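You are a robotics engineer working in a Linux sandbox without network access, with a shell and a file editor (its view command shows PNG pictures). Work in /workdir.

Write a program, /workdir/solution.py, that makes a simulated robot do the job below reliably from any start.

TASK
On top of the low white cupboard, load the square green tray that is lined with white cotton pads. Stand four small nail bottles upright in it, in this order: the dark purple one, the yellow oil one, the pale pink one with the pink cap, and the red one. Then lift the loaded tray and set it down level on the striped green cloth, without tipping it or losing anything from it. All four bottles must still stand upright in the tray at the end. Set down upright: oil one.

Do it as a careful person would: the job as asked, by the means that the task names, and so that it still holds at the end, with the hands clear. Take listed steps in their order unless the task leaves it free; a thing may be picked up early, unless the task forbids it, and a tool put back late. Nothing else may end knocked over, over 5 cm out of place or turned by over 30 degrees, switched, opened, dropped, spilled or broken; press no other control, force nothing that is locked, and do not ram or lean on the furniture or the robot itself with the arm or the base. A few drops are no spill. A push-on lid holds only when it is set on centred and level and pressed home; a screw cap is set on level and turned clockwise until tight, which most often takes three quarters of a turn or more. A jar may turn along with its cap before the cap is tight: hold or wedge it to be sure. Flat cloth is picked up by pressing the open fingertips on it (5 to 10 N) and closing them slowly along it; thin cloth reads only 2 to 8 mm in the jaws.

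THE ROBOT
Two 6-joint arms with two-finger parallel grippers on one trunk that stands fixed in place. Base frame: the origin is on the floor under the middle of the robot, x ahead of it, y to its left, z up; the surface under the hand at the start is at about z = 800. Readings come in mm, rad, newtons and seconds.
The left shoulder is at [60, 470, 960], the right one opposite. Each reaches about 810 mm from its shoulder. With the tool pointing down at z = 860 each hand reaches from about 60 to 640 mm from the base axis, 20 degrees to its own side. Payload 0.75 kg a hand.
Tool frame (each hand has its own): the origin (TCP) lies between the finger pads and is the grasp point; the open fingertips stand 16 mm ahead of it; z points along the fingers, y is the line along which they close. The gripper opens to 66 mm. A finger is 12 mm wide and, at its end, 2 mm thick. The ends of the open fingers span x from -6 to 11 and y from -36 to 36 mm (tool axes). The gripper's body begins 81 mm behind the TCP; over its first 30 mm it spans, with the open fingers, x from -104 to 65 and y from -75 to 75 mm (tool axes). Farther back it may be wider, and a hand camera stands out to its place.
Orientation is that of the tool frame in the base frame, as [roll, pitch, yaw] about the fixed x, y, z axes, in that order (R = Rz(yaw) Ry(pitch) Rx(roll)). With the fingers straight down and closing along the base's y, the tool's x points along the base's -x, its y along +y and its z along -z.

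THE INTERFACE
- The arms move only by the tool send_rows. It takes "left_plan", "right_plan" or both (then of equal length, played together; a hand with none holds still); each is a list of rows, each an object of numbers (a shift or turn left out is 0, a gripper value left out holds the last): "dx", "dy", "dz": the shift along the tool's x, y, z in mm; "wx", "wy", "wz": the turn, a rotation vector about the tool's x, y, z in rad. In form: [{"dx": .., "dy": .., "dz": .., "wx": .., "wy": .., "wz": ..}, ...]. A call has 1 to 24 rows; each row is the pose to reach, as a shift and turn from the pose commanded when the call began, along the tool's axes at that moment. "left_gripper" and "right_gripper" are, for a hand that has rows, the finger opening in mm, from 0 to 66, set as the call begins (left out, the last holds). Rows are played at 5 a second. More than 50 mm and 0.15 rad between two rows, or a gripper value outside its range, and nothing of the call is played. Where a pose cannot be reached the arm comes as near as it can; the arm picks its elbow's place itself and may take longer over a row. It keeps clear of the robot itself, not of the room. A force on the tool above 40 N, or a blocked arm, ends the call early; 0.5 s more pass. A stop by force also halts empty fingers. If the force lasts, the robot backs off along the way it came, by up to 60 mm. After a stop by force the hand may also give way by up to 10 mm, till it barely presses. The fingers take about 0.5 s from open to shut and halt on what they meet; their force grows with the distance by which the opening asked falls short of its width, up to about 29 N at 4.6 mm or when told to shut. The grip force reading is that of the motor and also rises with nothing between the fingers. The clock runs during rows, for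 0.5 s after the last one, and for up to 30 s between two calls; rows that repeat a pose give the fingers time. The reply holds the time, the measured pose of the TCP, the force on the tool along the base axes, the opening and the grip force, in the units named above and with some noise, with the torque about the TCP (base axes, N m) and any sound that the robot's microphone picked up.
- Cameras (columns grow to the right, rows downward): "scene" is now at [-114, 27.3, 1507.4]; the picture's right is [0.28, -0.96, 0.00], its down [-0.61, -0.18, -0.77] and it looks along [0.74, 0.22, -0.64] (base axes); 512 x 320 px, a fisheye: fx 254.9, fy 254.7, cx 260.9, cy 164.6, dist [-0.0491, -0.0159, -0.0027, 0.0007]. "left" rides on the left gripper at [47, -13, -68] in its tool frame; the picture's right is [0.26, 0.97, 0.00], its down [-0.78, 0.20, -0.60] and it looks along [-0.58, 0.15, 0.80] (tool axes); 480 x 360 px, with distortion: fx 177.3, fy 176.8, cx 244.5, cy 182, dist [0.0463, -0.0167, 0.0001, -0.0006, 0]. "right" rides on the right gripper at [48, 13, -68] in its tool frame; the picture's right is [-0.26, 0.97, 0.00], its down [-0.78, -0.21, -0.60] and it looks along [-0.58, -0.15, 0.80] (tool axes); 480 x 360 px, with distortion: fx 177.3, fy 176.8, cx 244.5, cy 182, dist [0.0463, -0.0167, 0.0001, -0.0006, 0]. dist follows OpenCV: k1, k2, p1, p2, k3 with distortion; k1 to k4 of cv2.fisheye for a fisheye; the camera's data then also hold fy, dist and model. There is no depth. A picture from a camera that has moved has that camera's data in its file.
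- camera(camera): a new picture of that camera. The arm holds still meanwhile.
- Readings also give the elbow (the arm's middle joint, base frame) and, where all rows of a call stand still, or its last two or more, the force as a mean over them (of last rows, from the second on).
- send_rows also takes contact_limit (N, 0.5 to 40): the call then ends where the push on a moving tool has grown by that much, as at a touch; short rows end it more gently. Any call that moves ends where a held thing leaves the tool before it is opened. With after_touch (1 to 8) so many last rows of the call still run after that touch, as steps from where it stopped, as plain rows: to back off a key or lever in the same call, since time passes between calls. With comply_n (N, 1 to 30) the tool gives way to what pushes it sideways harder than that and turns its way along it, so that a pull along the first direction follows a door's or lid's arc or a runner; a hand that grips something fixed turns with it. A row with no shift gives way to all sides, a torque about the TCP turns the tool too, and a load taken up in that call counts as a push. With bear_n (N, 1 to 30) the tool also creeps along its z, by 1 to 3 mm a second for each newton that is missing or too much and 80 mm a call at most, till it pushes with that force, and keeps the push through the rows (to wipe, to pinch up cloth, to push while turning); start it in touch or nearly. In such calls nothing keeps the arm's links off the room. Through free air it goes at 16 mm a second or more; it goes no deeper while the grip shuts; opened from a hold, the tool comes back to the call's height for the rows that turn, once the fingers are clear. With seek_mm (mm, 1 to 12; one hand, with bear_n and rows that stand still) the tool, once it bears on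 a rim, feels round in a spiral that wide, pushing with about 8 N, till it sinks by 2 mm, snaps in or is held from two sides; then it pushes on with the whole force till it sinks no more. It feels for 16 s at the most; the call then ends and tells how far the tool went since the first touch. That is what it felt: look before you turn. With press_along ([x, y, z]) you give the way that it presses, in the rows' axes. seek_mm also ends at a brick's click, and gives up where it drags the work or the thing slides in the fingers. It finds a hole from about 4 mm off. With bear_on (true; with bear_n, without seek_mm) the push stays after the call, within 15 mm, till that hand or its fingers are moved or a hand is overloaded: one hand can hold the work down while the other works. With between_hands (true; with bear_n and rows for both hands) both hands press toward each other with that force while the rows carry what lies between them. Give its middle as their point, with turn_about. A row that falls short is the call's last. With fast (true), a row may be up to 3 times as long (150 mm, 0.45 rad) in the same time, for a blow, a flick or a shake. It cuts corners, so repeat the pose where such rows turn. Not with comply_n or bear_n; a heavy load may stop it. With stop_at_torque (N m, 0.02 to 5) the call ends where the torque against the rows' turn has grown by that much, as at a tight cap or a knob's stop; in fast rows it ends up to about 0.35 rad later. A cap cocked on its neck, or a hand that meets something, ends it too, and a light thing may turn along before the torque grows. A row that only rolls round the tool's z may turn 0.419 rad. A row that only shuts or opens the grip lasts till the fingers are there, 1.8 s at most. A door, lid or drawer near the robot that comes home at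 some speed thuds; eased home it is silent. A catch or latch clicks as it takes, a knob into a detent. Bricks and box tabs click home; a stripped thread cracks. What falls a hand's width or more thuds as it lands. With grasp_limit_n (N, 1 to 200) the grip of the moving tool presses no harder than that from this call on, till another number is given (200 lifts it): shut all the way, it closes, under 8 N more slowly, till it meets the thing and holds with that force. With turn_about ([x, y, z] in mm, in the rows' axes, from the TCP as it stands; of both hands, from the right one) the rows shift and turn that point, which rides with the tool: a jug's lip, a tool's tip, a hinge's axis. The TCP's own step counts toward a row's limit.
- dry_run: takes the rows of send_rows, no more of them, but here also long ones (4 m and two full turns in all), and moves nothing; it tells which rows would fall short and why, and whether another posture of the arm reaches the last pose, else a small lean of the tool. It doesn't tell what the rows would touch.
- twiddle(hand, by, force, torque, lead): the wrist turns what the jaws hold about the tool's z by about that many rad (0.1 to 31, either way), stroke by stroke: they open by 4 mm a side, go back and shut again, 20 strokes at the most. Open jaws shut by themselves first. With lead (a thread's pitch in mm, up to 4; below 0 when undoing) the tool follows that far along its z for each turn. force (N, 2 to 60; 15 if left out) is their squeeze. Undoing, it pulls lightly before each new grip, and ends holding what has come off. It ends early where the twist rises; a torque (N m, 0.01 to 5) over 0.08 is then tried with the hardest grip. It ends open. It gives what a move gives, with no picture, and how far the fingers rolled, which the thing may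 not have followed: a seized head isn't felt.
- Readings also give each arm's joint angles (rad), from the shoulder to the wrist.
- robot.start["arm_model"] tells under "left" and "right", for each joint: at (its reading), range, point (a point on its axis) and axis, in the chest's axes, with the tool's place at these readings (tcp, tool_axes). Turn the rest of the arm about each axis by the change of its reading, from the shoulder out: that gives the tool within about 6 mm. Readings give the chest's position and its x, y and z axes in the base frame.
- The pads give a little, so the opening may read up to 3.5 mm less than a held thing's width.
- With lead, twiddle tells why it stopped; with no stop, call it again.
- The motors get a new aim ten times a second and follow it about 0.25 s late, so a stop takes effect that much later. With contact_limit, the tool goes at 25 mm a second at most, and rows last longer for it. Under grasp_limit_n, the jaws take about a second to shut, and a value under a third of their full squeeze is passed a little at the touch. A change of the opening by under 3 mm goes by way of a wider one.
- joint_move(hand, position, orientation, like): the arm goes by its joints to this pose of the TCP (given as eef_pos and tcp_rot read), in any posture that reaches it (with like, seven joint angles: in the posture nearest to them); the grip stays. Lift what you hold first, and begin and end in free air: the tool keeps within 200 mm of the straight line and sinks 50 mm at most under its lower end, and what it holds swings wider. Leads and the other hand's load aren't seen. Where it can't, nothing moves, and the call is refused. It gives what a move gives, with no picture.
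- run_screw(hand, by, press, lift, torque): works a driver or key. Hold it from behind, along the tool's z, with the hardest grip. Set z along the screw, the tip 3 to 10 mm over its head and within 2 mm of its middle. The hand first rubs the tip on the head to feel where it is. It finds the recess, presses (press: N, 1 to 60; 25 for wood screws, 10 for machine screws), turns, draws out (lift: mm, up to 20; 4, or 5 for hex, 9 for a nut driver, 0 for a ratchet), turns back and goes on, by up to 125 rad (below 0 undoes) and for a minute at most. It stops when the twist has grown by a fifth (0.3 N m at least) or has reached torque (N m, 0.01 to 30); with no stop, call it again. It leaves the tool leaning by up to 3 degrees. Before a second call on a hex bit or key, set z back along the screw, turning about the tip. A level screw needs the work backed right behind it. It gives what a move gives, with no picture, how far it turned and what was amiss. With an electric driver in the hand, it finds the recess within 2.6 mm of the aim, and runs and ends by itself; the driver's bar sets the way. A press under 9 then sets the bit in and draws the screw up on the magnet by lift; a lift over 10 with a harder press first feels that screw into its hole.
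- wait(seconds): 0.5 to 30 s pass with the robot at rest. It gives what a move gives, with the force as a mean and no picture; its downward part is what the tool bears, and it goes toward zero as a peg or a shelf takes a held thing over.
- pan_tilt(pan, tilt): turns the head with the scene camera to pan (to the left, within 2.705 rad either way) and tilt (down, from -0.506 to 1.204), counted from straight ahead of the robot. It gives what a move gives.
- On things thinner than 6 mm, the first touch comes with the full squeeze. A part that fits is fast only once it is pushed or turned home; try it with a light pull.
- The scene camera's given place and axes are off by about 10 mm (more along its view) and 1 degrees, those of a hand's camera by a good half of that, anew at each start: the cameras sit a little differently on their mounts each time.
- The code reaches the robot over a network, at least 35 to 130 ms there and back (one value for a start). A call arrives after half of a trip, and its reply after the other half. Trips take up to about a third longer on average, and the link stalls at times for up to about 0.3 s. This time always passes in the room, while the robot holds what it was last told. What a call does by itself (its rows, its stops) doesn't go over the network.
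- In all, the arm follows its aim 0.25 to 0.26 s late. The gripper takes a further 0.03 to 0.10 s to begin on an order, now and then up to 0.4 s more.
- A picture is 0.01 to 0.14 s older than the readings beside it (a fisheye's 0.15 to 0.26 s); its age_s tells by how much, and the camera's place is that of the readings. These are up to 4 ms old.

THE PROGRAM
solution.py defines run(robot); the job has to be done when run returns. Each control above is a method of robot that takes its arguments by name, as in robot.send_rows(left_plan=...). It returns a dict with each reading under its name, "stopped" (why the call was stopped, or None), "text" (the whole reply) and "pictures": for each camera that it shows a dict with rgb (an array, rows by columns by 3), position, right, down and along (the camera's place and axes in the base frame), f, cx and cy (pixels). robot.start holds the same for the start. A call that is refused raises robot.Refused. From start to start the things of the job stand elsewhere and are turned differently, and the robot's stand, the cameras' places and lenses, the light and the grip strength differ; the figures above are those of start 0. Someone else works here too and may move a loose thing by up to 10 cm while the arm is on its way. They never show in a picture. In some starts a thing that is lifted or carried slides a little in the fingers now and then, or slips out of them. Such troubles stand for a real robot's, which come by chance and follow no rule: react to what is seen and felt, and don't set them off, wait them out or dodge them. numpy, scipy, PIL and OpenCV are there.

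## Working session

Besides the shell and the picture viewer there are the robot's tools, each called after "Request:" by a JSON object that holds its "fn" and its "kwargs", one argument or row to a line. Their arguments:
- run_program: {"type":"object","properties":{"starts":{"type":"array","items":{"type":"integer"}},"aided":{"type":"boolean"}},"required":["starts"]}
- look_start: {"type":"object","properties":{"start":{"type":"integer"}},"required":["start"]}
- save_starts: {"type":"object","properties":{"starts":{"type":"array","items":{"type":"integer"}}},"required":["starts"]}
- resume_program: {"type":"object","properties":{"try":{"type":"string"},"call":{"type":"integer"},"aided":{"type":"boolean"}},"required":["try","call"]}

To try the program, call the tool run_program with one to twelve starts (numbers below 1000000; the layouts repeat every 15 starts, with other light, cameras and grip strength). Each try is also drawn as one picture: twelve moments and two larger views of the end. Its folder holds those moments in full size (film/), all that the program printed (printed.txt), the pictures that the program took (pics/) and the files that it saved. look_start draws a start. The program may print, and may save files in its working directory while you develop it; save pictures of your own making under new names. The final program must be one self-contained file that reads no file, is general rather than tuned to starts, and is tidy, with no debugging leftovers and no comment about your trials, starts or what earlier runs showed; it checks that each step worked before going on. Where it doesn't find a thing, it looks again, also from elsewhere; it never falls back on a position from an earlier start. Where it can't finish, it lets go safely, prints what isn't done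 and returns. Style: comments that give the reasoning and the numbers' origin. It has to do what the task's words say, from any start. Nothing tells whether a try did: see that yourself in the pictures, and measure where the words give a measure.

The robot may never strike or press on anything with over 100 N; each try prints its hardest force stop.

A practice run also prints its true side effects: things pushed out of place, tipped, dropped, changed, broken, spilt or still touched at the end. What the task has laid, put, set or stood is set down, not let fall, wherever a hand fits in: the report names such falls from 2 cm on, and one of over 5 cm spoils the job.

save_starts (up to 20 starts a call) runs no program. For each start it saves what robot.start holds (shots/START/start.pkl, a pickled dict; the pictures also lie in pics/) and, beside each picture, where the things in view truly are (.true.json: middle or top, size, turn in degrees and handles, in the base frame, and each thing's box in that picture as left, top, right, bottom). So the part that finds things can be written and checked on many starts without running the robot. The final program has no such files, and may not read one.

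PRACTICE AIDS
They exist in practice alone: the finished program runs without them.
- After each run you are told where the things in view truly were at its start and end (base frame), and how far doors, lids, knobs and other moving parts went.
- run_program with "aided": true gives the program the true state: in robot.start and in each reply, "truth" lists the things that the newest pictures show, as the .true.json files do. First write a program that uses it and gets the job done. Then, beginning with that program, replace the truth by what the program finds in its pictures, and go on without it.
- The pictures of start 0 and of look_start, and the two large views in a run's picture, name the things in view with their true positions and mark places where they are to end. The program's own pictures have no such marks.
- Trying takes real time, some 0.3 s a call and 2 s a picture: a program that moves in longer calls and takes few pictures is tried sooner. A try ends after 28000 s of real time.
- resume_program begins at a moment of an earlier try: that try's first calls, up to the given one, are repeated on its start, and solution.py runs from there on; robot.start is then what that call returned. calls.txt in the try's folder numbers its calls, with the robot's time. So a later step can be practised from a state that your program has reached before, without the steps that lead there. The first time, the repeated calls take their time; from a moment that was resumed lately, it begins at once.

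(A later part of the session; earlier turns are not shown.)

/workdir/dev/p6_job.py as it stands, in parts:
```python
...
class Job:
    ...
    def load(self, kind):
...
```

```bash
cd /workdir/dev; sed -n 1,380p p6_job.py
```

```text
from p5_plan import *
#--
# ---------------------------------------------------------------- The job

ORDER = ['purple', 'oil', 'pink', 'red']
TABLE = 800.0           # as given; the calibration refines it
# Where the left hand waits and watches: out of the right arm's way, and over the tallest things on its side of the cupboard.
PARK = np.array([290.0, 190.0, 1125.0])
# Places to look at in a search; together their pictures cover what the right hand reaches of the cupboard.
LOOKOUTS = [(450, -40), (420, -260), (440, 90), (540, -120), (330, -100), (540, 40), (330, 60), (500, -330)]
# Views of the tray as (distance, lean, swing, roll), in mm and degrees, which between them turn every joint.
CALIBRATION_VIEWS = [(260, 30, 0, 0), (190, 25, -35, 0), (160, 0, 0, -50), (135, 0, 0, 50),
                     (160, 25, 30, 0), (170, 42, 0, 0), (300, 10, -20, 0)]
SHORT_HOLD = CAP_TOP - 6        # higher up, half of each pad is off the cap
TRAY_LIFT = 38.0        # well clear of the cloth even if the tray sags, and no great fall should it slip
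TRAY_LEG = 70.0         # the tray is carried so far between two checks
MOST_SAG = np.radians(8)        # the tray's far edge then hangs 18 mm low, and is still clear of the cloth
MOST_MISHAPS, MOST_ALIKE = 12, 4        # what has failed in the same way so often won't work next time either
FAILURES = Mishap, ValueError, IndexError       # the last two come from a fit to a picture that shows nothing to fit


class Job:
    def __init__(self, robot):
        self.hand, self.watcher = Hand(robot, 'right'), Hand(robot, 'left')
        self.ready = self.parked = False
        self.table = TABLE
        self.tray = self.cloth = None           # their poses
        self.bottles = {}
        self.lost = []                          # the bottles that are no longer where they were last seen
        self.wall = self.square = None          # by which wall the tray is to be carried, and at which yaw set down
        self.first = self.places = None         # where the bottles first stood, and a grid of places free of other things
        self.front, self.clutter = None, []     # the x of the cupboard's edge, and blocks round the other things on it
        self.held = self.held_width = None      # the bottle in the fingers (tool frame), and their opening on it
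        self.home = None                        # where it stood
        self.pinch = None                       # the tray in the fingers
        self.stood = 0                          # so many bottles stand in the tray in their order
        self.carried = False                    # the tray has been carried to the cloth since the last one was put in
        self.upset = False                      # a step has failed, so what is known may no longer be true

    # ---- What is known

    def loaded(self, kind):
        bottle = self.bottles.get(kind)
        return bool(bottle) and bottle.tilt() < 0.15 and off_middle(bottle.foot, self.tray) < TRAY_HALF - 12

    def others(self, kind):
        return [b for k, b in self.bottles.items() if k != kind and k not in self.lost]

    def fallen(self):
        return [k for k, b in self.bottles.items() if b.fallen() and k not in self.lost]

    def on_cloth(self, p):
        return self.cloth is not None and off_middle(p, self.cloth) < CLOTH_HALF

    def ground(self, p):
        """The point under p on the cupboard, or on the cloth."""
        return np.r_[p[:2], self.table + CLOTH_HIGH * self.on_cloth(p)]

    def take_tray(self, p, yaw):
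        """The tray now rests at p, and what stood in it has moved with it."""
        tray = self.ground(p), yawed(yaw)
        for kind in list(filter(self.loaded, ORDER)):
            self.bottles[kind] = Bottle(kind, self.bottles[kind].seen_from(*self.tray).placed(*tray).foot)
        self.tray = tray

    def left_to_do(self):
        left = ['the %s bottle is not stood in the tray' % kind for kind in ORDER[self.stood:]]
        if not (self.carried and all(map(self.on_cloth, corners(self.tray)))):
            left.append('the loaded tray is not set down on the cloth')
        return left

    # ---- Looking

    def park(self):
        if not self.parked:
            self.watcher.move(PARK, facing(PARK, np.r_[LOOKOUTS[0], TABLE]))
            self.parked = True

    def watch(self, target):
        """Turns the left hand's camera on target, from as near as it reaches but outside the right hand's 260 mm."""
        target = np.r_[target[:2], self.table]
        way = unit((PARK - target) * [1, 1, 0])
        for back in range(260, 700, 20):
            p = target + min(back, (PARK - target) @ way) * way + (PARK[2] - self.table) * UP
            if self.watcher.chain.slack(p, facing(p, target)) > 2 * SLACK:
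                break
        self.parked = False
        self.watcher.move(p, facing(p, target))

    def clear_height(self, R):
        """The TCP's height at which all of the hand passes well over the caps."""
        return self.table + CAP_TOP + 26 - (HAND[OPEN_PICK] @ R[2]).min()

    def rise(self):
        p, R = self.hand.pose()
        if p[2] < self.clear_height(R):
            self.hand.move(np.r_[p[:2], self.clear_height(R)], step=10)

    def go(self, p, R, grip):
        """Takes the empty hand there, over all the bottles, with the left one out of its way."""
        self.park()
        way = self.hand.sweep(p, R, 30)
        self.hand.follow([(np.r_[place[:2], max(place[2], self.clear_height(axes) - 4)], axes) for place, axes in way], grip)

    def look_at(self, target, distance=260.0, lean=30, swing=0, roll=0):
        """A picture of target from the right hand (angles in degrees), which leans further where it wouldn't reach."""
        hand, target = self.hand, np.r_[target[:2], self.table]
        for degrees in range(lean, 66, 3):
            R = pointing(bearing(target - hand.chain.shoulder) + np.radians(swing), np.radians(degrees)) @ yawed(np.radians(roll))
            p = target - distance * R[:, 2]
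            p[2] = max(p[2], self.clear_height(R))
            while room(p + HAND[OPEN_PICK] @ R.T, self.clutter) < 2 * ROOM:
                p[2] += 5
            if hand.chain.slack(p, R) > 1.5 * SLACK and hand.posture(p, R) is not None:
                self.go(p, R, OPEN_WIDE)
                break
        return hand.look()

    def see_tray(self, views):
        """Takes the tray's place from these views. False if they don't show it."""
        def fitted(p, R, bottles=()):
            return TrayFit(views, self.ground(p), R, bottles=bottles, ground=CLOTH_GREEN if self.on_cloth(p) else 1)
        fit = fitted(*self.tray, self.bottles.values())
        for some in [views] + [[v] for v in views if len(views) > 1]:
            found = not fit.sure and seek_tray(some, self.table)
            other = found and fitted(*found)
            if other and other.sure:
                fit = other
        if fit.good:        # a square looks the same after each quarter turn; the nearest keeps its walls' numbers
            yaw = bearing(self.tray[1][:, 0])
            self.take_tray(fit.p, yaw + wrap(bearing(fit.R[:, 0]) - yaw, np.pi / 2))
        return fit.good

    def see_cloth(self, views):
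        """Takes the cloth's place from these views. False if they don't show it."""
        found = seek_cloth(views, self.table, self.tray, self.cloth)
        self.cloth = found or self.cloth
        return bool(found)

    def still_there(self, kind, views):
        """Whether two of the views show the bottle about where it was. If so, takes its place from them."""
        was = self.bottles[kind]
        bottle, agree = fit_cap(views, was, (6, 6, 2, 0.05, 0.05, 0.1), others=self.others(kind))
        there = len(agree) >= 2 and apart(bottle.foot, was.foot) < 8 and bottle.rests(self.table)
        if there:
            self.bottles[kind] = bottle
        return there

    def see_bottle(self, kind, views, tried):
        """Takes the bottle's place from two or more views. False if they don't show it."""
        known = kind in self.bottles
        if len(views) < 2:
            return False
        if known and self.still_there(kind, views):
            return True
        bottle = seek_bottle(views, kind, self.table)
        if known and not bottle and len(views) > 2:
            bottle = self.seek_fallen(kind, views[-4:], tried)
        if bottle:
            self.bottles[kind] = bottle
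        return bool(bottle)

    def seek_fallen(self, kind, views, tried):
        """Far views only hint at a lying bottle, which may have rolled some 200 mm. Three near, steep ones tell how it lies."""
        others = self.others(kind)
        guesses = guess_bottles(views, kind, self.table, self.bottles[kind].foot, 210, FLAT[::2], others)
        caps = (guess.at(CAP_MIDDLE) for guess in guesses)
        cap = next((c for c in caps if c[0] > self.front and all(apart(c, t) > 25 for t in tried)), None)
        if cap is None or len(tried) > 3:
            return None
        tried.append(cap)
        near = [self.look_at(cap, 130, lean, swing) for lean, swing in ((15, 45), (0, 0), (15, -45))]
        return seek_bottle(near, kind, self.table, cap, 24, UPRIGHT + FLAT + PROPPED, others)

    def find(self, name, see, views, was, distance):
        """Looks till see(views) has it: where it was, from three sides, and then all over the cupboard."""
        views = list(views)
        places = [(was, swing) for swing in (0, 30, -30) if was is not None] + [(t, 0) for t in LOOKOUTS]
        while not (views and see(views)):
            if not places:
                raise Mishap('the %s is not to be seen' % name)
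            target, swing = places.pop(0)
            views.append(self.look_at(target, distance, 20, swing))

    def find_tray(self, views):
        was = self.tray[0]
        self.find('tray', lambda v: self.see_tray(v[-2:]), views, was, 170)
        if apart(self.tray[0], was) > 25:       # it was seen off the picture's middle: look straight at it
            self.see_tray([self.look_at(self.tray[0], 170, 20)])

    def find_cloth(self, views=()):
        was = self.cloth and self.cloth[0]
        self.find('cloth', self.see_cloth, views, was, 300)
        if was is not None and apart(self.cloth[0], was) > 25:
            self.see_cloth([self.look_at(self.cloth[0], 300, 20)])

    def find_bottle(self, kind, views):
        was, tried = self.bottles.get(kind), []
        self.find(kind + ' bottle', lambda v: self.see_bottle(kind, v, tried), views, was and was.foot, 220)

    def survey(self):
        """Finds everything anew, and counts the bottles that still stand in the tray."""
        self.park()
        views = [self.watcher.look()] + [self.look_at(self.tray[0], 200, 25, swing) for swing in (-25, 25)]
        self.find_tray(views)
        self.find_cloth()
        self.lost = [kind for kind in ORDER if not self.still_there(kind, views)]
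        for kind in list(self.lost):
            with suppress(Mishap):
                self.find_bottle(kind, views)
                self.lost.remove(kind)
        if self.lost and not self.fallen():     # fallen ones may hide it, and are dealt with first
            raise Mishap('the %s bottle is not to be seen' % self.lost[0])
        self.stood = min([self.stood] + [k for k, kind in enumerate(ORDER) if not self.loaded(kind)])

    # ---- Getting ready

    def see_fingers(self, hand):
        """Calibrates a camera on its fingers, at two openings. Before something dark they don't show, so the hand turns."""
        for _ in range(4):
            views = []
            for width in (44, OPEN_WIDE):
                hand.hold(3, width)
                views.append(hand.look())
            if fit_mount(hand, views):
                return
            hand.move(hand.pose()[0], hand.pose()[1] @ yawed(0.4))
        raise Mishap('the %s camera does not show its fingers' % hand.side)

    def calibrate_arms(self):
        """Finds the tray and calibrates both arms on it. Gives the views taken, which show the whole cupboard."""
        hand, watcher = self.hand, self.watcher
        views = [watcher.look()]
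        for lookout in LOOKOUTS:
            views.append(self.look_at(lookout))
            found = seek_tray(views[-1:], TABLE) or seek_tray(views, TABLE)
            if found:
                break
        else:
            raise Mishap('the tray is not to be seen')
        target, fits = found[0], []
        views = views[:1] + [self.look_at(target, *how) for how in CALIBRATION_VIEWS]
        views += [self.look_at(LOOKOUTS[k]) for k in (2, 0, 1)]
        self.parked = False
        for shift, roll in (([90, -110, 0], 0.6), ([10, -160, 0], -0.6), ([70, -60, 0], -0.3)):
            watcher.move(PARK + shift, facing(PARK + shift, target, roll))
            views.append(watcher.look())
        self.park()
        for view in views:      # uncalibrated, each view puts the tray some centimetres and degrees off
            found = seek_tray([view], TABLE)
            if found and apart(found[0], target) < 70:
                fits.append(TrayFit([view], *found, spans=(12, 6, 3, 2.5), spread=(20, 20, 15, 0.06, 0.06, 0.1)))
        fits = [fit for fit in fits if fit.good]
        while sum(f.edges[0][0].hand is hand for f in fits) >= 5:
            self.tray, misses = calibrate([hand, watcher], fits, TABLE)
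            if max(misses) < 1.5:       # pixels; a view that is further off took something else for a wall
                return views
            fits.pop(int(np.argmax(misses)))
        raise Mishap('too few pictures agree on the tray')

    def get_ready(self):
        # The left hand gains its height in the first part of its way, before it comes to the tall things.
        z, way = self.watcher.pose()[0][2], self.watcher.line(PARK, facing(PARK, np.r_[LOOKOUTS[0], TABLE]), 20)
        self.watcher.follow([(np.r_[p[:2], min(z + 2.5 * (p[2] - z), PARK[2])], R) for p, R in way])
        self.parked = True
        self.see_fingers(self.hand)
        self.see_fingers(self.watcher)
        views = self.calibrate_arms()
        self.table, self.bottles, self.cloth = self.tray[0][2], {}, None
        for view in views:
            view.update()
        for kind in ORDER:
            self.find_bottle(kind, views)
        self.find_cloth(views)
        yaw = bearing(self.tray[1][:, 0])
        self.square = yaw + np.clip(wrap(bearing(self.cloth[1][:, 0]) - yaw, np.pi / 2), -MOST_TURN, MOST_TURN)
        self.wall = self.wall_grip([])[0]
        self.mark_out()
        self.ready = True

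    def mark_out(self):
        """Between the bottles, the tray and the middle of the cloth the cupboard's top is free. As the pictures show,
        other things stand close behind the bottles, up to 140 mm high, and a spray bottle of 280 mm farther to their left."""
        self.first = {kind: bottle.foot for kind, bottle in self.bottles.items()}
        feet = np.array(list(self.first.values()))
        hull = cv2.convexHull(np.float32([*feet, self.tray[0], *corners(self.cloth)])[:, :2].copy())
        grid = level_grid(MAP_X[::8], MAP_Y[::8], 0).reshape(-1, 3)
        self.places = [p for p in grid if cv2.pointPolygonTest(hull, tuple(p[:2]), True) > -5]
        self.front = min(self.cloth[0][0] - CLOTH_HALF, self.tray[0][0] - TRAY_HALF) - 2 * BODY_RADIUS
        (back, left), half = feet[:, :2].max(0) + [45, 130], 1000
        self.clutter = [Block((np.array([x, y, self.table]), np.eye(3)), half, high)
                        for x, y, high in ((back + half, 0, 140), (0, left + half, 280))]

    # ---- The bottles

    def hover(self, p, R):
        """Over and a little behind the grasp p, R, where the camera shows the whole bottle."""
        p = p + 45 * UP - 30 * unit(np.cross(R[:, 1], UP))
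        return np.r_[p[:2], max(p[2], self.clear_height(R))], R

    def cap_grip(self, kind):
        plan = plan_pick(self.hand.chain, self.bottles[kind], self.others(kind))
        if plan is None:
            raise Mishap('the %s bottle is out of reach' % kind)
        return plan[1:]

    def approach(self, kind):
        """Brings the hand before the bottle, and follows it if it has been moved meanwhile."""
        for _ in range(4):
            was = self.bottles[kind]
            if was.fallen():
                raise Mishap('the %s bottle lies' % kind)
            self.go(*self.hover(*self.cap_grip(kind)), OPEN_PICK)
            view = self.hand.look()
            bottle, agree = fit_cap([view], was)
            if agree and apart(bottle.foot, was.foot) < 8:
                self.bottles[kind] = bottle
                return
            bottle = seek_bottle([view], kind, self.table, was.foot)
            if bottle:
                self.bottles[kind] = bottle
            else:
                self.find_bottle(kind, [view, self.watcher.look()])
        raise Mishap('the %s bottle does not stay where it is' % kind)

    def pick(self, kind):
        """Takes the bottle by its cap. The camera centres the fingers to 1 mm, so that neither tips it as they shut."""
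        self.approach(kind)
        hand, bottle, (p, R) = self.hand, self.bottles[kind], self.cap_grip(kind)
        hand.move(p, R, step=12)
        for _ in range(4):
            view = hand.look()
            seen, agree = fit_cap([view], bottle, (6, 6, 1.5, 0.01, 0.01, 0.01))
            if not agree and cap_scores([view], kind, bottle.foot[None, None], UP).max() < 0.05:
                raise Mishap('the %s bottle is not between the fingers' % kind)
            self.bottles[kind] = bottle = seen if agree else bottle
            p = bottle.at(GRIP_HEIGHT) - R @ PAD
            if (np.abs((p - hand.pose()[0]) @ R) < [2.5, 1.0, 2.5]).all():
                break
            hand.move(p, R, step=6)
        self.grip(bottle)
        self.home = bottle.foot

    def grip(self, bottle):
        self.hand.hold(4, 0)
        if not self.holding():
            self.hand.hold(3, OPEN_PLACE)
            raise Mishap('the fingers missed the %s bottle' % bottle.kind)
        self.held, self.held_width = gripped(bottle.seen_from(*self.hand.pose())), self.hand.width

    def holding(self):
        """The opening fits a bottle: from the cap's thin end, less what the pads give, to the body."""
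        return 12 < self.hand.width < 2 * BODY_RADIUS + 1

    def in_hand(self):
        """Sees where the bottle now sits in the fingers: it can slide and turn in their middle plane only. Gives the view."""
        p, R = self.hand.pose()
        if not self.holding():
            raise Mishap('the %s bottle has slipped out' % self.held.kind)
        view, was = self.hand.look(), self.held.placed(p, R)
        axes = np.c_[np.cross(R[:, 1], was.axis), R[:, 1], was.axis]
        fits = [fit_cap([view], was.varied(-slide * was.axis), (1, 1, 4, 0.002, 0.04, 0.002), axes) for slide in (0, 7, 14, 21)]
        bottle, agree = max(fits, key=lambda f: f[0].support)
        if not agree:       # the fingers close further as the cap slides down in them; 0.3 mm may be their pads settling
            bottle = was.varied(-max(self.held_width - self.hand.width - 0.3, 0) / CAP_TAPER * was.axis)
        self.held, self.held_width = gripped(bottle.seen_from(p, R)), self.hand.width
        return view

    def too_low(self):
        """By how much the held bottle hangs under the height at which it is carried."""
        return self.table + CARRY - self.held.placed(*self.hand.pose()).foot[2]

    def lift(self):
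        self.hand.move(self.hand.pose()[0] + self.too_low() * UP, step=6, within=3)
        return self.in_hand()

    def check_hold(self):
        """A bottle that has slid to the end of its cap is put down where it is and taken anew, but not on the tray's wall."""
        foot = self.held.placed(*self.hand.pose()).foot
        off_wall = foot[2] < self.table + TRAY_HIGH / 2 or abs(off_middle(foot, self.tray) - WALL) > BODY_RADIUS + 5
```

```bash
cd /workdir/dev; sed -n 380,740p p6_job.py
```

```text
        off_wall = foot[2] < self.table + TRAY_HIGH / 2 or abs(off_middle(foot, self.tray) - WALL) > BODY_RADIUS + 5
        if off_wall and grip_height(self.held) > SHORT_HOLD:
            self.home = None
            raise Mishap('the %s bottle has slid to the end of its cap' % self.held.kind)

    def check_slide(self):
        """Sees how far the carried bottle has slid, and whether its foot has pushed the tray."""
        view, was = self.in_hand(), self.tray[0]
        if self.too_low() > CARRY - TRAY_HIGH:
            self.see_tray([view, self.watcher.look()])
        self.check_hold()
        if apart(self.tray[0], was) > 6:
            raise Mishap('the tray has moved')

    def choose_spot(self):
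        """The held bottle's place in the tray, in the tray's frame."""
        spots = tray_spots(self.tray, self.wall)
        placed = [self.bottles[k] for k in ORDER if k != self.held.kind and self.loaded(k)]
        for bottle in placed:
            spots.pop(int(np.argmin([apart(s, bottle.foot) for s in spots])))
        waiting = [b for b in map(self.bottles.get, ORDER) if b not in placed]
        return (plan_spots(self.hand.chain, waiting, spots, placed) - self.tray[0]) @ self.tray[1]

    def standing_on(self, spot):
        """The hand's pose at which the held bottle stands on spot."""
        plan = plan_place(self.hand.chain, self.held, self.hand.pose()[1], spot, self.others(self.held.kind))
        if plan is None:
            raise Mishap('the place for the %s bottle is out of reach' % self.held.kind)
        return plan[1:]

    def carry(self, spot):
        """Brings the held bottle over spot: low and round the others, and over them only where there is no such way.
        It goes in short legs, since a bottle that has slid down would push the tray along."""
        hand = self.hand
        for _ in range(6):
            if self.too_low() > 5:
                self.lift()
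                continue
            p, R = self.standing_on(spot)
            over = np.r_[p[:2], p[2] - spot[2] + self.table + CARRY]
            way = plan_carry(hand.chain, self.held, hand.pose(), (over, R), self.others(self.held.kind))
            if way is None:
                self.hop(over, R)
            for pose in way or [(over, R)]:
                hand.move(*pose, step=10)
                if abs(hand.width - self.held_width) > 0.15:        # one step of the reading
                    self.check_slide()
                if self.too_low() > 7:
                    break
            else:
                return
        raise Mishap('the %s bottle keeps sliding in the fingers' % self.held.kind)

    def hop(self, p, R):
        """Takes the held bottle over the pose p, R, at the least height at which nothing is in its way."""
        hand, others = self.hand, self.others(self.held.kind) + self.clutter
        points, way = np.vstack([HAND[OPEN_PLACE], self.held.points()]), hand.sweep(p, R, 16)
        for lift in range(20, 130, 10):
            clouds = [place + lift * UP + points @ axes.T for place, axes in way]
            if min(min(room(c, others), c[:, 2].min() - self.table - TRAY_HIGH) for c in clouds) > ROOM:
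                break
        hand.move(hand.pose()[0] + lift * UP, step=8, within=4)
        hand.follow([(place + lift * UP, axes) for place, axes in way])

    def settle(self, p, R):
        """Lowers what the hand holds till it rests, with the hand at p, R. The arm gives about 1 mm for each newton,
        so aiming a little too deep presses gently; friction may hold it up, and then it aims deeper."""
        self.hand.move(p - 1 * UP, R, step=3.5, free=False)
        if self.hand.pose()[0][2] > p[2] + 2:
            self.hand.move(p - 3.5 * UP, R, step=3.5, free=False)

    def put_down(self, p, R, width=OPEN_PLACE):
        """Lets go of the held bottle once it rests, with the hand at p, R."""
        if self.hand.pose()[0][2] > p[2] + TRAY_HIGH / 2:       # the last correction, while it is still over any wall
            self.hand.move(p + TRAY_HIGH * UP, R, step=6, within=2)
        self.settle(p, R)
        self.hand.hold(4, width)
        self.bottles[self.held.kind] = self.held.placed(p, R)
        self.held = None

    def set_down(self, p, R):
        """Stands the held bottle down; the fingers leave its cap upwards before the hand draws back."""
        self.put_down(p, R)
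        p, R = self.hand.pose()
        self.hand.follow(self.hand.line(p + 30 * UP, R, 10) + [self.hover(p, R)])

    def load(self, kind):
        self.pick(kind)
        self.see_tray([self.lift(), self.watcher.look()])
        self.check_hold()
        place = self.choose_spot()
        spot = self.tray[0] + self.tray[1] @ place
        for _ in range(4):
            self.carry(spot)
            if not self.see_tray([self.in_hand(), self.watcher.look()]):
                raise Mishap('the tray is not under the %s bottle' % kind)
            was, spot = spot, self.tray[0] + self.tray[1] @ place
            if apart(spot, was) < 6:
                break
        else:
            raise Mishap('the tray does not stay where it is')
        self.set_down(*self.standing_on(spot))
        view = self.hand.look()
        bottle, agree = fit_cap([view], self.bottles[kind], (6, 6, 1.5, 0.03, 0.03, 0.01))
        if agree:
            self.bottles[kind] = bottle
        else:
            self.find_bottle(kind, [view, self.watcher.look()])
        if not self.loaded(kind):
            raise Mishap('the %s bottle does not stand in the tray' % kind)
        self.stood, self.carried = self.stood + 1, False

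    # ---- A fallen bottle

    def take_fallen(self, kind, width, p, R):
        """Comes down along the fingers to the grasp p, R, corrects it by a close look, and grips."""
        hand, was = self.hand, self.bottles[kind]
        near = p - 28 * R[:, 2]
        self.go(np.r_[near[:2], max(near[2], self.clear_height(R))], R, width)
        hand.move(near, R, step=10, within=2)
        bottle, agree = fit_cap([hand.look()], was, (6, 6, 1, 0.02, 0.02, 0.08))
        if not agree:
            bottle = was
        hand.move(p + (bottle.at(CAP_MIDDLE) - was.at(CAP_MIDDLE)) * [1, 1, 0], R, step=6, within=2.5)
        self.grip(bottle)
        self.home = None

    def open_places(self):
        """The places at which a bottle is clear of the tray and of the cloth's edge."""
        return np.array([self.ground(p) for p in self.places
                         if off_middle(p, self.tray) > TRAY_HALF + 30 and abs(off_middle(p, self.cloth) - CLOTH_HALF) > 22])

    def spots_aside(self, kind):
        """The best places to stand a bottle out of the way: with room for the open fingers, and near where it first stood."""
        def worth(place):
            return min(room(place + BODY_RADIUS * UP, self.others(kind)), 70) - 0.1 * apart(place, self.first[kind])
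        return sorted(self.open_places(), key=worth, reverse=True)[:8]

    def move_fallen(self, kind):
        """Stands a fallen bottle up or, if no grasp allows that, lays it down so that one will. False if it can't be got at."""
        hand, bottle, obstacles = self.hand, self.bottles[kind], self.others(kind) + self.clutter
        grasps = fallen_grasps(hand.chain, bottle, obstacles, self.tray, self.ground(bottle.foot)[2] + TRAY_FLOOR)
        obstacles.append(Block(self.tray, TRAY_HALF, TRAY_HIGH))
        beds = plan_beds(hand, kind, self.open_places(), obstacles, self.cloth)
        plan = plan_rescue(hand, bottle, grasps[:150], self.spots_aside(kind), beds[:40], obstacles)
        if plan is None:
            return False
        width, grasp, (p, R) = plan
        end = bottle.seen_from(*grasp).placed(p, R)
        self.take_fallen(kind, width, *grasp)
        self.hop(p, R)
        if end.fallen():
            self.put_down(p, R, width)
            hand.move(p - 28 * R[:, 2], R, step=8)
            self.rise()
        else:
            self.in_hand()
            R = levelling(R @ self.held.axis, UP) @ R
            self.set_down(self.ground(end.foot) - R @ self.held.foot, R)
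        self.find_bottle(kind, [self.watcher.look()])
        return True

    def make_way(self):
        """Takes the standing bottle that is nearest to the fallen ones out of their way, if it is within the fingers' span."""
        lying = [self.bottles[kind] for kind in self.fallen()]
        near = {k: room(b.points(), lying) for k, b in self.bottles.items() if not b.fallen() and k not in self.lost}
        if min(near.values(), default=100) > 50:
            raise Mishap('the fallen %s bottle cannot be got at' % lying[0].kind)
        kind = min(near, key=near.get)
        self.pick(kind)
        self.stood = min(self.stood, ORDER.index(kind))
        self.lift()
        spot = self.spots_aside(kind)[0]
        self.carry(spot)
        self.in_hand()
        self.set_down(*self.standing_on(spot))
        raise Mishap('the %s bottle stood in the way of a fallen one' % kind)

    def right_up(self, turn_no):
        """Stands up one of the fallen bottles; with each turn_no it begins with another."""
        fallen = self.fallen()
        kind = next(filter(self.move_fallen, np.roll(fallen, -turn_no).tolist()), None)
        if kind is None:
            self.make_way()
        if self.bottles[kind].fallen():
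            self.move_fallen(kind)
        if self.bottles[kind].fallen():
            raise Mishap('the %s bottle still lies' % kind)
        self.upset = len(fallen + self.lost) > 1        # those that lay beside it may have rolled

    # ---- The tray

    def wall_grip(self, bottles):
        plan = plan_tray(self.hand, self.tray, self.cloth[0], wrap(self.square - bearing(self.tray[1][:, 0])), bottles)
        if plan is None:
            raise Mishap('the tray or the cloth is out of reach')
        return plan

    def take_wall(self, wall, p, R):
        """Comes down astride the wall till the fingertips stand on the ground, and pinches it."""
        hand, was = self.hand, self.tray[0]
        p = p + (self.ground(p)[2] - was[2]) * UP       # the tray may lie across the cloth's edge
        self.go(p + 105 * UP, R, 0)
        empty = hand.squeeze
        self.watch(was)
        hand.move(p + 105 * UP, R, within=2, grip=OPEN_WALL)
        hand.move(p + 60 * UP, R, step=10, within=2)
        # The fingers have 5 mm of room across the wall, and as much between the bottles.
        if not self.see_tray([hand.look(), self.watcher.look()]) or apart(self.tray[0], was) > 4.5:
            raise Mishap('the tray is not under the hand')
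        hand.move(p + 18 * UP, R, step=10, within=1.2)
        hand.move(p + 4 * UP, R, step=5, free=False)
        hand.hold(3, 6)     # nearly shut before they touch the pads, which they would drag along
        for depth in (3, 6, 9):     # till they sink no more: the wall is low, and each mm of it counts against the tray's weight
            z = hand.pose()[0][2]
            hand.move(p - depth * UP, R, step=3, free=False)
            if z - hand.pose()[0][2] < 1:
                break
        if hand.pose()[0][2] > p[2] + 5:
            raise Mishap('the fingers do not get down beside the wall')
        hand.hold(5, 0)
        # The wall sinks into the pads and reads only tenths of a mm, but it raises the squeeze by a quarter or more.
        if hand.width < 0.15 and hand.squeeze < 1.2 * empty:
            hand.hold(3, 4.5)
            raise Mishap('the fingers missed the wall')
        out = self.tray[1] @ SIDES[wall]        # the fingers have drawn the wall between them
        drawn = self.tray[0] + out * ((hand.pose()[0] + hand.pose()[1] @ FINGER_END - self.tray[0]) @ out - WALL)
        self.take_tray(drawn, bearing(self.tray[1][:, 0]))
        self.pinch = Pinch(hand.look(), (self.tray[0], turn(-SAG * np.cross(UP, out)) @ self.tray[1]), self.bottles.values())

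    def pinching(self):
        """The squeeze is steady within 3 % on the wall, and falls by over 20 % without it."""
        return self.hand.squeeze > 0.89 * self.pinch.squeeze

    def hanging(self):
        """The place and yaw of the pinched tray."""
        p, R = self.hand.pose()
        return p + R @ self.pinch.p, bearing(R @ self.pinch.R[:, 0])

    def holding_tray_at(self, p, yaw):
        """The hand's pose at which the pinched tray is level at p."""
        R = yawed(yaw) @ self.pinch.R.T
        return p - R @ self.pinch.p, R

    def check_pinch(self):
        """A sagging tray pries the fingers apart. Only then is the camera asked too, since the pads that it goes by may creep."""
        if not self.pinching():
            raise Mishap('the tray has slipped out')
        pried = (self.hand.width - self.pinch.width) / (TRAY_HIGH - 2 * TRAY_FLOOR)     # the wall's tilt between the fingers
        if pried > 0 and max(pried, self.pinch.sag(self.hand.look())) > MOST_SAG:
            raise Mishap('the tray sags in the fingers')

    def carry_tray(self):
        self.survey()
        if self.stood < len(ORDER):
            return
        hand = self.hand
        self.take_wall(*self.wall_grip(list(self.bottles.values())))
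        hand.move(hand.pose()[0] + TRAY_LIFT * UP, step=5, free=False)
        self.check_pinch()
        start, yaw = self.hanging()
        legs = int(np.ceil(apart(start, self.cloth[0]) / TRAY_LEG))
        for part in np.linspace(0, 1, legs + 1)[1:]:
            place = np.r_[(start + part * (self.cloth[0] - start))[:2], self.table + TRAY_LIFT]
            hand.move(*self.holding_tray_at(place, yaw + part * wrap(self.square - yaw)), step=10, free=False)
            self.check_pinch()
        self.put_tray_down()
        self.survey()
        if self.left_to_do():
            raise Mishap('after the carry, ' + self.left_to_do()[0])

    def put_tray_down(self):
        """Lowers the tray, level, till it rests; then the fingers go straight up between the bottles."""
        hand, (p, yaw) = self.hand, self.hanging()
        rest = max(self.ground(corner)[2] for corner in corners((p, yawed(yaw))))
        p, R = self.holding_tray_at(np.r_[p[:2], rest], yaw)
        hand.move(p + 10 * UP, R, step=5, free=False)
        if not self.pinching():     # empty fingers must not come down on the wall: that would tip the tray up
            raise Mishap('the tray has slipped out')
        self.settle(p, R)
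        self.take_tray(*self.hanging())
        self.pinch, self.carried = None, apart(self.tray[0], self.cloth[0]) < 15       # else it has been put down on the way
        # The inner fingertip stands on the cotton pads and would ruck them up under the bottles:
        # it opens just enough to free the 3 mm wall, and further only once it is off them.
        hand.hold(4, 4.5)
        p, R = hand.pose()
        hand.move(p + 6 * UP, R, step=3, free=False)
        hand.hold(3, 9)
        hand.move(p + 25 * UP, R, step=6)
        hand.move(p + 110 * UP, levelling(R[:, 2], -UP) @ R, step=10)

    # ---- The whole

    def free_hand(self):
        """After a mishap: puts down what the hand still holds, and takes the hand up out of the way."""
        hand = self.hand
        if self.pinch and self.pinching():
            self.put_tray_down()
        elif self.pinch:
            self.take_tray(*self.hanging())
            self.pinch = None
        if self.held and self.holding() and self.home is not None:
            home, self.home = self.home, None       # should this fail too, the bottle is put down where it then is
            self.carry(home)
            self.set_down(*self.standing_on(home))
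        if self.held:
            p, R = hand.pose()
            bottle = self.held.placed(p, R)
            p = p + (self.ground(bottle.foot)[2] - bottle.points()[:, 2].min()) * UP
            if self.holding():
                self.put_down(p, R, OPEN_PICK)
            else:       # it is sought first under where it slipped
                hand.hold(3, OPEN_PLACE)
                self.bottles[bottle.kind], self.held = self.held.placed(p, R), None
        self.rise()

    def step(self, mishaps):
        """Does what is next, after so many mishaps."""
        if self.upset:
            self.free_hand()
            if self.ready:
                self.survey()
            self.upset = False
        elif not self.ready:
            self.get_ready()
        elif self.fallen():
            self.right_up(mishaps)
        elif self.stood < len(ORDER):
            self.load(ORDER[self.stood])
        else:
            self.carry_tray()

    def do(self):
        mishaps = []
        while self.upset or self.left_to_do():
            try:
                self.step(len(mishaps))
            except FAILURES as mishap:
                self.upset = True
                mishaps.append(str(mishap))
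                print('A step failed: %s.' % mishap)
                if len(mishaps) >= MOST_MISHAPS or mishaps.count(str(mishap)) >= MOST_ALIKE:
                    return self.give_up()
        print('The four bottles stand in the tray, and the tray stands on the cloth.')

    def give_up(self):
        for _ in range(3):
            try:
                self.free_hand()
                break
            except FAILURES as mishap:
                print('The hand is not yet free: %s.' % mishap)
        print('Not done: %s.' % '; '.join(self.left_to_do() or ['the end could not be checked']))


def run(robot):
    Job(robot).do()
```

```bash
cd /workdir; ls runs | tail -14; cat runs/047_start22022/printed.txt; ls runs/047_start22022; sed -n 1,400p runs/047_start22022/calls.txt | cut -c1-200 | sed -n 130,260p
```

```text
045_start18018
045_start9009
046_start11011
047_start21021
047_start22022
047_start23023
047_start24024
047_start25025
047_start26026
047_start27027
047_start28028
047_start29029
047_start30030
047_start31031
A step failed: the right arm cannot reach [377. -53. 881.].
A step failed: the right arm cannot reach [376. -52. 888.].
A step failed: the right arm cannot reach [375. -52. 888.].
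A step failed: the right arm cannot reach [376. -51. 890.].
A step failed: the right arm cannot reach [377. -54. 889.].
A step failed: the right arm cannot reach [375. -53. 886.].
A step failed: the right arm cannot reach [375. -52. 888.].
A step failed: the right arm cannot reach [375. -53. 887.].
A step failed: the right arm cannot reach [376. -52. 890.].
A step failed: the right arm cannot reach [375. -53. 889.].
A step failed: the right arm cannot reach [375. -53. 886.].
A step failed: the right arm cannot reach [375. -53. 887.].
Not done: the pink bottle is not stood in the tray; the red bottle is not stood in the tray; the loaded tray is not set down on the cloth.
calls.txt
film
film.png
pics
printed.txt
solution.py
130 269.3 s camera
131 275.5 s send_rows
132 276.9 s send_rows
133 277.1 s camera
134 280.4 s send_rows
135 280.5 s camera
136 282.2 s send_rows
137 282.3 s camera
138 284.0 s send_rows
139 286.6 s send_rows
140 288.5 s send_rows
141 288.6 s camera
142 288.9 s camera
143 292.2 s send_rows
144 295.1 s send_rows
145 297.9 s send_rows
146 300.9 s send_rows
147 303.7 s send_rows
148 306.6 s send_rows
149 309.5 s send_rows
150 312.3 s send_rows
151 314.9 s send_rows
152 317.3 s send_rows
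153 319.9 s send_rows
154 322.8 s send_rows
155 325.7 s send_rows
156 328.6 s send_rows
157 331.8 s send_rows
158 334.0 s send_rows
159 336.6 s send_rows
160 338.3 s send_rows
161 341.0 s send_rows
162 341.1 s camera
163 345.7 s send_rows
164 345.9 s camera
165 350.1 s send_rows
166 350.2 s camera
167 354.6 s send_rows
168 354.7 s camera
169 361.0 s send_rows
170 362.4 s send_rows
171 362.6 s camera
172 365.9 s send_rows
173 366.0 s camera
174 367.7 s send_rows
175 370.3 s send_rows
176 370.4 s camera
177 370.7 s camera
178 373.9 s send_rows
179 376.5 s send_rows
180 379.3 s send_rows
181 381.9 s send_rows
182 384.6 s send_rows
183 387.2 s send_rows
184 389.8 s send_rows
185 392.5 s send_rows
186 395.1 s send_rows
187 397.8 s send_rows
188 400.3 s send_rows
189 402.8 s send_rows
190 405.2 s send_rows
191 408.0 s send_rows
192 410.6 s send_rows
193 413.3 s send_rows
194 415.9 s send_rows
195 418.1 s send_rows
196 420.8 s send_rows
197 422.2 s send_rows
198 424.8 s send_rows
199 425.0 s camera
200 429.6 s send_rows
201 429.8 s camera
202 434.1 s send_rows
203 434.2 s camera
204 438.5 s send_rows
205 438.6 s camera
206 444.9 s send_rows
207 446.5 s send_rows
208 446.6 s camera
209 449.9 s send_rows
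210 450.1 s camera
211 451.7 s send_rows
212 454.4 s send_rows
213 454.5 s camera
214 454.8 s camera
215 458.0 s send_rows
216 460.8 s send_rows
217 463.4 s send_rows
218 466.1 s send_rows
219 468.8 s send_rows
220 471.4 s send_rows
221 474.0 s send_rows
222 476.7 s send_rows
223 479.3 s send_rows
224 481.8 s send_rows
225 484.3 s send_rows
226 486.7 s send_rows
227 489.4 s send_rows
228 492.0 s send_rows
229 494.9 s send_rows
230 497.5 s send_rows
231 499.5 s send_rows
232 502.4 s send_rows
233 505.4 s send_rows
234 508.0 s send_rows
235 508.1 s camera
236 512.6 s send_rows
237 512.7 s camera
238 517.0 s send_rows
239 517.1 s camera
240 521.5 s send_rows
241 521.6 s camera
242 528.3 s send_rows
243 530.0 s send_rows
244 530.1 s camera
245 533.6 s send_rows
246 533.8 s camera
247 535.4 s send_rows
248 535.6 s camera
249 537.6 s send_rows
250 537.7 s camera
251 539.4 s send_rows
252 542.0 s send_rows
253 542.1 s camera
254 542.4 s camera
255 545.7 s send_rows
256 548.4 s send_rows
257 551.0 s send_rows
258 553.6 s send_rows
259 556.3 s send_rows
260 558.9 s send_rows
```

```bash
cd /workdir/dev; cat an55.py; cat off.py; cat full.sh; cat mk.sh
```

```text
"""planned clearances for grip heights over the 15 layouts"""
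from an52 import *
import p6_job
def one(a):
    s,h=a
    p5_plan.GRIP_HEIGHT=h
    hand,tray,c,B=scene(s);yaw=bearing(tray[1][:,0]);by=np.clip(wrap(np.radians(-2)-yaw,np.pi/2),-MOST_TURN,MOST_TURN)
    wall,p,R=plan_tray(hand,tray,c,by,[]);spots=tray_spots(tray,wall);placed=[];out=[];pk=[];hop=0;ln=[]
    inside=(R[:,1]@(tray[1]@SIDES[wall]))<0
    for k,b in enumerate(B):
        spot=plan_spots(hand.chain,B[k:],spots,placed);spots=[x for x in spots if x is not spot];others=placed+B[k+1:]
        _,p,R=plan_pick(hand.chain,b,others);held=b.seen_from(p,R);_,p1,R1=plan_place(hand.chain,held,R,spot,others)
        out.append(room(p1+HAND[OPEN_PLACE]@R1.T,others));pk.append(room(p+HAND[OPEN_PICK]@R.T,others));ln.append(np.degrees(np.arccos(-R[2,2])))
        hop+=plan_carry(hand.chain,held,(p+CARRY*UP,R),(p1+20*UP,R1),others) is None
        placed.append(Bottle(b.kind,spot))
    return min(pk),min(out),hop,max(ln),inside
if __name__=='__main__':
  for h in eval(sys.argv[1]):
    with Pool() as P:r=np.array(P.map(one,[(s,h) for s in range(15)]),float)
    print(h,'hops',r[:,2].sum());print('  pick ',r[:,0]);print('  place',r[:,1]);print('  lean ',r[:,3],'\n  camera inside',r[:,4],flush=True)
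"""offline helpers: a Job at a snapshot, views from a log"""
from p6_job import *
import pickle,tracer,sys,types,functools
from replay import show
np.set_printoptions(precision=2,suppress=True,linewidth=200)
@functools.cache
def log(run): return pickle.load(open(f'/workdir/runs/{run}/log.pkl','rb'))
def job_at(run,call):
    r=types.SimpleNamespace(start=log(run)[0]);j=Job(r);tracer.restore(j,r,f'/workdir/runs/{run}/snaps.pkl',call);return j
def snaps(run): return sorted(pickle.load(open(f'/workdir/runs/{run}/snaps.pkl','rb')))
def vw(j,run,c):
    L=log(run)[1];last=log(run)[0]
    for n,a,r in L[:c]:
        if 'right_eef_pos' in r:last=r
    j.hand.take(last);j.watcher.take(last);n,a,r=L[c-1];h=j.hand if a['camera']=='right' else j.watcher
    v=View(r['pictures'][h.side],h);v.call=c;return v
def cams(run,a,b): return [i+1 for i,(n,_,_) in enumerate(log(run)[1]) if n=='camera' and a<=i+1<=b]
def truth(run,c,after=0):
    T={}
    for n,a,r in log(run)[1][after:c]:
        t=r.get('truth')
        for x in (t['things'] if isinstance(t,dict) else t or []):T[x['name']]=x
    out={}
    for k in ORDER:
        b,c_=T.get(tracer.N[k]),T.get(tracer.N[k].replace('bottle','brush'))
        if b and c_:
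            ax=unit(np.array(c_['centre'])-b['centre']);out[k]=Bottle(k,np.array(b['centre'])-23*ax,ax)
    return out
COL=dict(purple=(255,0,255),oil=(0,255,255),pink=(255,200,0),red=(0,0,255))
def drawb(v,b,im,s=1,c=None):
    for u in v.pixels(b.outline(v.place)[0]):cv2.circle(im,tuple(int(x) for x in (u+.5)*s),1,c or COL[b.kind],-1)
def sheet(ims,cols,path='/workdir/view/a.png'):
    ims=ims+[ims[0]*0]*(-len(ims)%cols)
    cv2.imwrite(path,np.vstack([np.hstack(ims[k:k+cols]) for k in range(0,len(ims),cols)]))
def pic(v,bs=(),g=.6):
    im=np.ascontiguousarray(show(v,g))
    for b in bs:drawb(v,b,im)
    cv2.putText(im,str(getattr(v,'call','')),(3,14),0,.5,(0,255,255),1);return im
#!/bin/bash
printf "import sys; sys.path.insert(0,'/workdir/dev')\nfrom tracer import run\n" > /workdir/solution.py
#!/bin/bash
# mk.sh run call 'todo expr'
cat > /workdir/solution.py <<X
import sys; sys.path.insert(0,'/workdir/dev')
import tracer
from inject import *
def run(robot): tracer.run(robot,('$1',$2),$3)
X
```

```bash
cd /workdir/dev; cat an52.py; cat tracer.py; python3 - <<'E'
import pickle,numpy as np
s=pickle.load(open('/workdir/shots/2/start.pkl','rb'))
print(s['arm_model']['right'])
E
```

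```text
"""planned clearances of tray layouts over the 15 layouts"""
from p6_job import *
import p5_plan,pickle,json,glob,types,sys
from multiprocessing import Pool
np.set_printoptions(precision=1,suppress=True,linewidth=200)
def scene(s):
    T={}
    for f in glob.glob(f'/workdir/shots/{s}/pics/*.true.json'):
        for x in json.load(open(f))['things']:T[x['name']]=x
    c=np.array(T['small terry cloth']['centre'])*[1,1,0]+800*UP;t=T['cotton pad tray']
    B=[Bottle(k,c+d) for k,d in zip(ORDER,([118,162,0],[118,262,0],[73,352,0],[-37,362,0]))]
    return Arm(types.SimpleNamespace(start=pickle.load(open(f'/workdir/shots/{s}/start.pkl','rb'))),'right'),(np.r_[t['centre'][:2],800],yawed(np.radians(t['yaw']))),c,B
def one(a):
    s,lay=a
    def ts(tray,wall,*_):
        out,along=SIDES[wall],np.cross(UP,SIDES[wall])
        return [tray[0]+tray[1]@((WALL-v)*out+k*u*along+TRAY_FLOOR*UP) for v,u in lay for k in(1,-1)]
    p5_plan.tray_spots=ts
    hand,tray,c,B=scene(s);yaw=bearing(tray[1][:,0]);by=np.clip(wrap(np.radians(-2)-yaw,np.pi/2),-MOST_TURN,MOST_TURN)
    wall,p,R=plan_tray(hand,tray,c,by,[]);spots=ts(tray,wall);wr=room(p+HAND[OPEN_WALL]@R.T,[Bottle('',x) for x in spots])
    shift=(p+R@FINGER_END-tray[0])@np.cross(UP,tray[1]@SIDES[wall]);placed=[];out=[];hop=0
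    for k,b in enumerate(B):
        spot=plan_spots(hand.chain,B[k:],spots,placed);spots=[x for x in spots if x is not spot];others=placed+B[k+1:]
        _,p,R=plan_pick(hand.chain,b,others);held=b.seen_from(p,R);_,p1,R1=plan_place(hand.chain,held,R,spot,others)
        out.append(room(p1+HAND[OPEN_PLACE]@R1.T,others))
        hop+=plan_carry(hand.chain,held,(p+CARRY*UP,R),(p1+20*UP,R1),others) is None
        placed.append(Bottle(b.kind,spot))
    return wr,shift,min(out),hop
if __name__=='__main__':
  for lay in eval(sys.argv[1]):
    with Pool() as P:r=np.array(P.map(one,[(s,lay) for s in range(15)]))
    print(lay,'moment',2*(lay[0][0]+lay[1][0]));print('  wall ',r[:,0]);print('  shift',r[:,1]);print('  place',r[:,2],'hops',r[:,3].sum(),flush=True)
"""dev wrapper: prints what Job does next to the truth"""
from p6_job import *
import p6_job,pickle,traceback
from spy import Spy
N=dict(purple='plum polish bottle',oil='cuticle oil bottle',pink='pink gel bottle',red='red polish bottle',tray='cotton pad tray',cloth='small terry cloth')
def f(x):
    if isinstance(x,np.ndarray): return '('+','.join('%.1f'%v for v in x)+')'
    return '%.1f'%x if isinstance(x,(float,np.floating)) else str(x)
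LOG=open('trace.txt','w')
def say(*a): LOG.write(' '.join(map(f,a))+'\n');LOG.flush()
def foot(t,k):
    return np.array(t['centre'])-[0,0,23 if k in ORDER else 6 if k=='tray' else 3]
def snap(job):
    return pickle.dumps(({h.side:{k:v for k,v in h.__dict__.items() if k not in('robot','reply')} for h in(job.hand,job.watcher)},{k:v for k,v in job.__dict__.items() if k not in('hand','watcher','fit') and not callable(v)}))
def restore(job,robot,path,call):
    S=pickle.load(open(path,'rb'));H,k=pickle.loads(S[call])
    for h in(job.hand,job.watcher):h.__dict__.update(H[h.side])
    job.__dict__.update({a:b for a,b in k.items() if a in job.__dict__})
    if job.pinch and not hasattr(job.pinch,'width'):job.pinch.width=job.hand.width
    if job.ready and job.first is None:   # an older snapshot
        k0=pickle.loads(S[min(S)])[1];now=job.bottles,job.tray;job.bottles,job.tray=k0['bottles'],k0['tray']
        if job.bottles['purple'].foot[0]<job.cloth[0][0]+100 or job.loaded('purple'):
            job.bottles={k:Bottle(k,job.cloth[0]+d) for k,d in zip(ORDER,([118,162,0],[118,262,0],[73,352,0],[-37,362,0]))}
        yaw=bearing(job.tray[1][:,0]);job.square=yaw+np.clip(wrap(bearing(job.cloth[1][:,0])-yaw,np.pi/2),-MOST_TURN,MOST_TURN)
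        job.mark_out();job.bottles,job.tray=now
SAGS=[0];_sag=Pinch.sag
def sag(self,v):
    r=_sag(self,v);SAGS.append(np.degrees(r));return r
Pinch.sag=sag
def run(robot,resume=None,todo=None):
    robot=Spy(robot);T=robot.T;S={}
    if resume:
        robot.start=pickle.load(open(f'/workdir/runs/{resume[0]}/log.pkl','rb'))[0]
    job=Job(robot)
    if resume: restore(job,robot,f'/workdir/runs/{resume[0]}/snaps.pkl',resume[1])
    def clock():return next((r['clock'] for n,a,r in robot.log[::-1] if 'clock' in r),0)
    def tr(k):
        t=T.get(N[k]);return '' if not t else f"true {f(foot(t,k))} tilt {t.get('tilt')} yaw {t.get('yaw')}"
    def wrapm(name,after):
        m=getattr(job,name,None)
        if m is None:return
        def g(*a,**k):
            try:r=m(*a,**k)
            except Mishap as e:
                if not hasattr(e,'said'):say(len(robot.log),name,'MISHAP',str(e)[:200]);e.said=1
                raise
            S[len(robot.log)]=snap(job)
            if after:say(len(robot.log),'%.0fs'%clock(),name,*after(r,*a))
            return r
        setattr(job,name,g)
    def err(k,p): return p-foot(T[N[k]],k)-(job.table-800)*UP if N[k] in T else p
    def world():
        h=job.held;p,R=job.hand.pose();b=Bottle(h.kind,p+R@h.foot,R@h.axis);return [h.kind,'tool',h.foot,'err',err(h.kind,b.foot),'tilt',np.degrees(b.tilt()),tr(h.kind),'w',job.hand.width]
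    def every():return ['tray',err('tray',job.tray[0]),'cloth',err('cloth',job.cloth[0])]+[err(k,job.bottles[k].foot) for k in ORDER]
    wrapm('get_ready',lambda r:['z',job.table]+every()+[np.degrees(job.hand.offset)])
    wrapm('survey',lambda r:every()+[job.stood,job.fallen(),job.lost,tr('tray')])
    wrapm('pick',lambda r,k:world());wrapm('in_hand',lambda r:world())
    wrapm('load',lambda r,k:[k,'in tray',(job.bottles[k].foot-job.tray[0])@job.tray[1],'err',err(k,job.bottles[k].foot),tr(k),'tray',err('tray',job.tray[0]),tr('tray')])
    wrapm('take_wall',lambda r,*a:['tip',job.hand.pose()[0]+job.hand.pose()[1]@FINGER_END-job.table*UP,job.hand.width,job.hand.squeeze,tr('tray')])
    wrapm('check_pinch',lambda r,*a:['tip',job.hand.pose()[0]+job.hand.pose()[1]@FINGER_END-job.table*UP,job.hand.width,job.hand.squeeze,tr('tray'),[T[N[k]]['tilt'] for k in ORDER if N[k] in T],'sag',SAGS[-1]])
    wrapm('see_tray',lambda r,v:[r,len(v),err('tray',job.tray[0])]);wrapm('free_hand',lambda r:[]);wrapm('carry_tray',None);wrapm('set_down',None);wrapm('carry',None);wrapm('right_up',None);wrapm('make_way',None);wrapm('move_fallen',lambda r,k:[k,r,job.bottles[k].at(23),job.bottles[k].axis*100,tr(k)]);wrapm('take_fallen',lambda r,*a:world());wrapm('put_down',None)
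    try: todo(job) if todo else job.do();say('RESULT',job.left_to_do(),job.upset)
    except Exception as e:
        say(traceback.format_exc());print(repr(e))
    for i,(n,a,r) in enumerate(robot.log):
        if r.get('stopped'):say('STOP',i+1,r['stopped'][:150])
    open('state.pkl','wb').write(snap(job));pickle.dump(S,open('snaps.pkl','wb'))
    robot.save()
{'at': [0.90303, 0.27751, 0.0, 1.31668, -0.00035, 1.5612, 0.90146], 'range': [[-3.05433, 3.05433], [-1.81514, 1.22173], [0.0, 0.0], [0.03491, 3.10669], [-3.05433, 3.05433], [-1.8326, 2.19911], [-3.05433, 3.05433]], 'point': [[60.0, -470.0, -48.1], [60.0, -470.0, 0.0], [60.0, -470.0, 0.0], [146.4, -360.5, 272.2], [270.2, -203.5, 267.5], [332.1, -125.0, 265.2], [331.2, -126.2, 160.5]], 'axis': [[0.0, 0.0, 1.0], [-0.7852, 0.6192, 0.0], [0.0, 0.0, 0.0], [-0.7852, 0.6192, 0.0], [0.6191, 0.785, -0.0233], [-0.7852, 0.6192, -0.0004], [-0.0082, -0.0111, -0.9999]], 'slides': [False, False, False, False, False, False, False], 'tcp': [330.5, -127.2, 65.5], 'tool_axes': [[-1.0, -0.0007, 0.0075], [-0.0008, 0.9999, -0.0111], [-0.0075, -0.0111, -0.9999]]}
```

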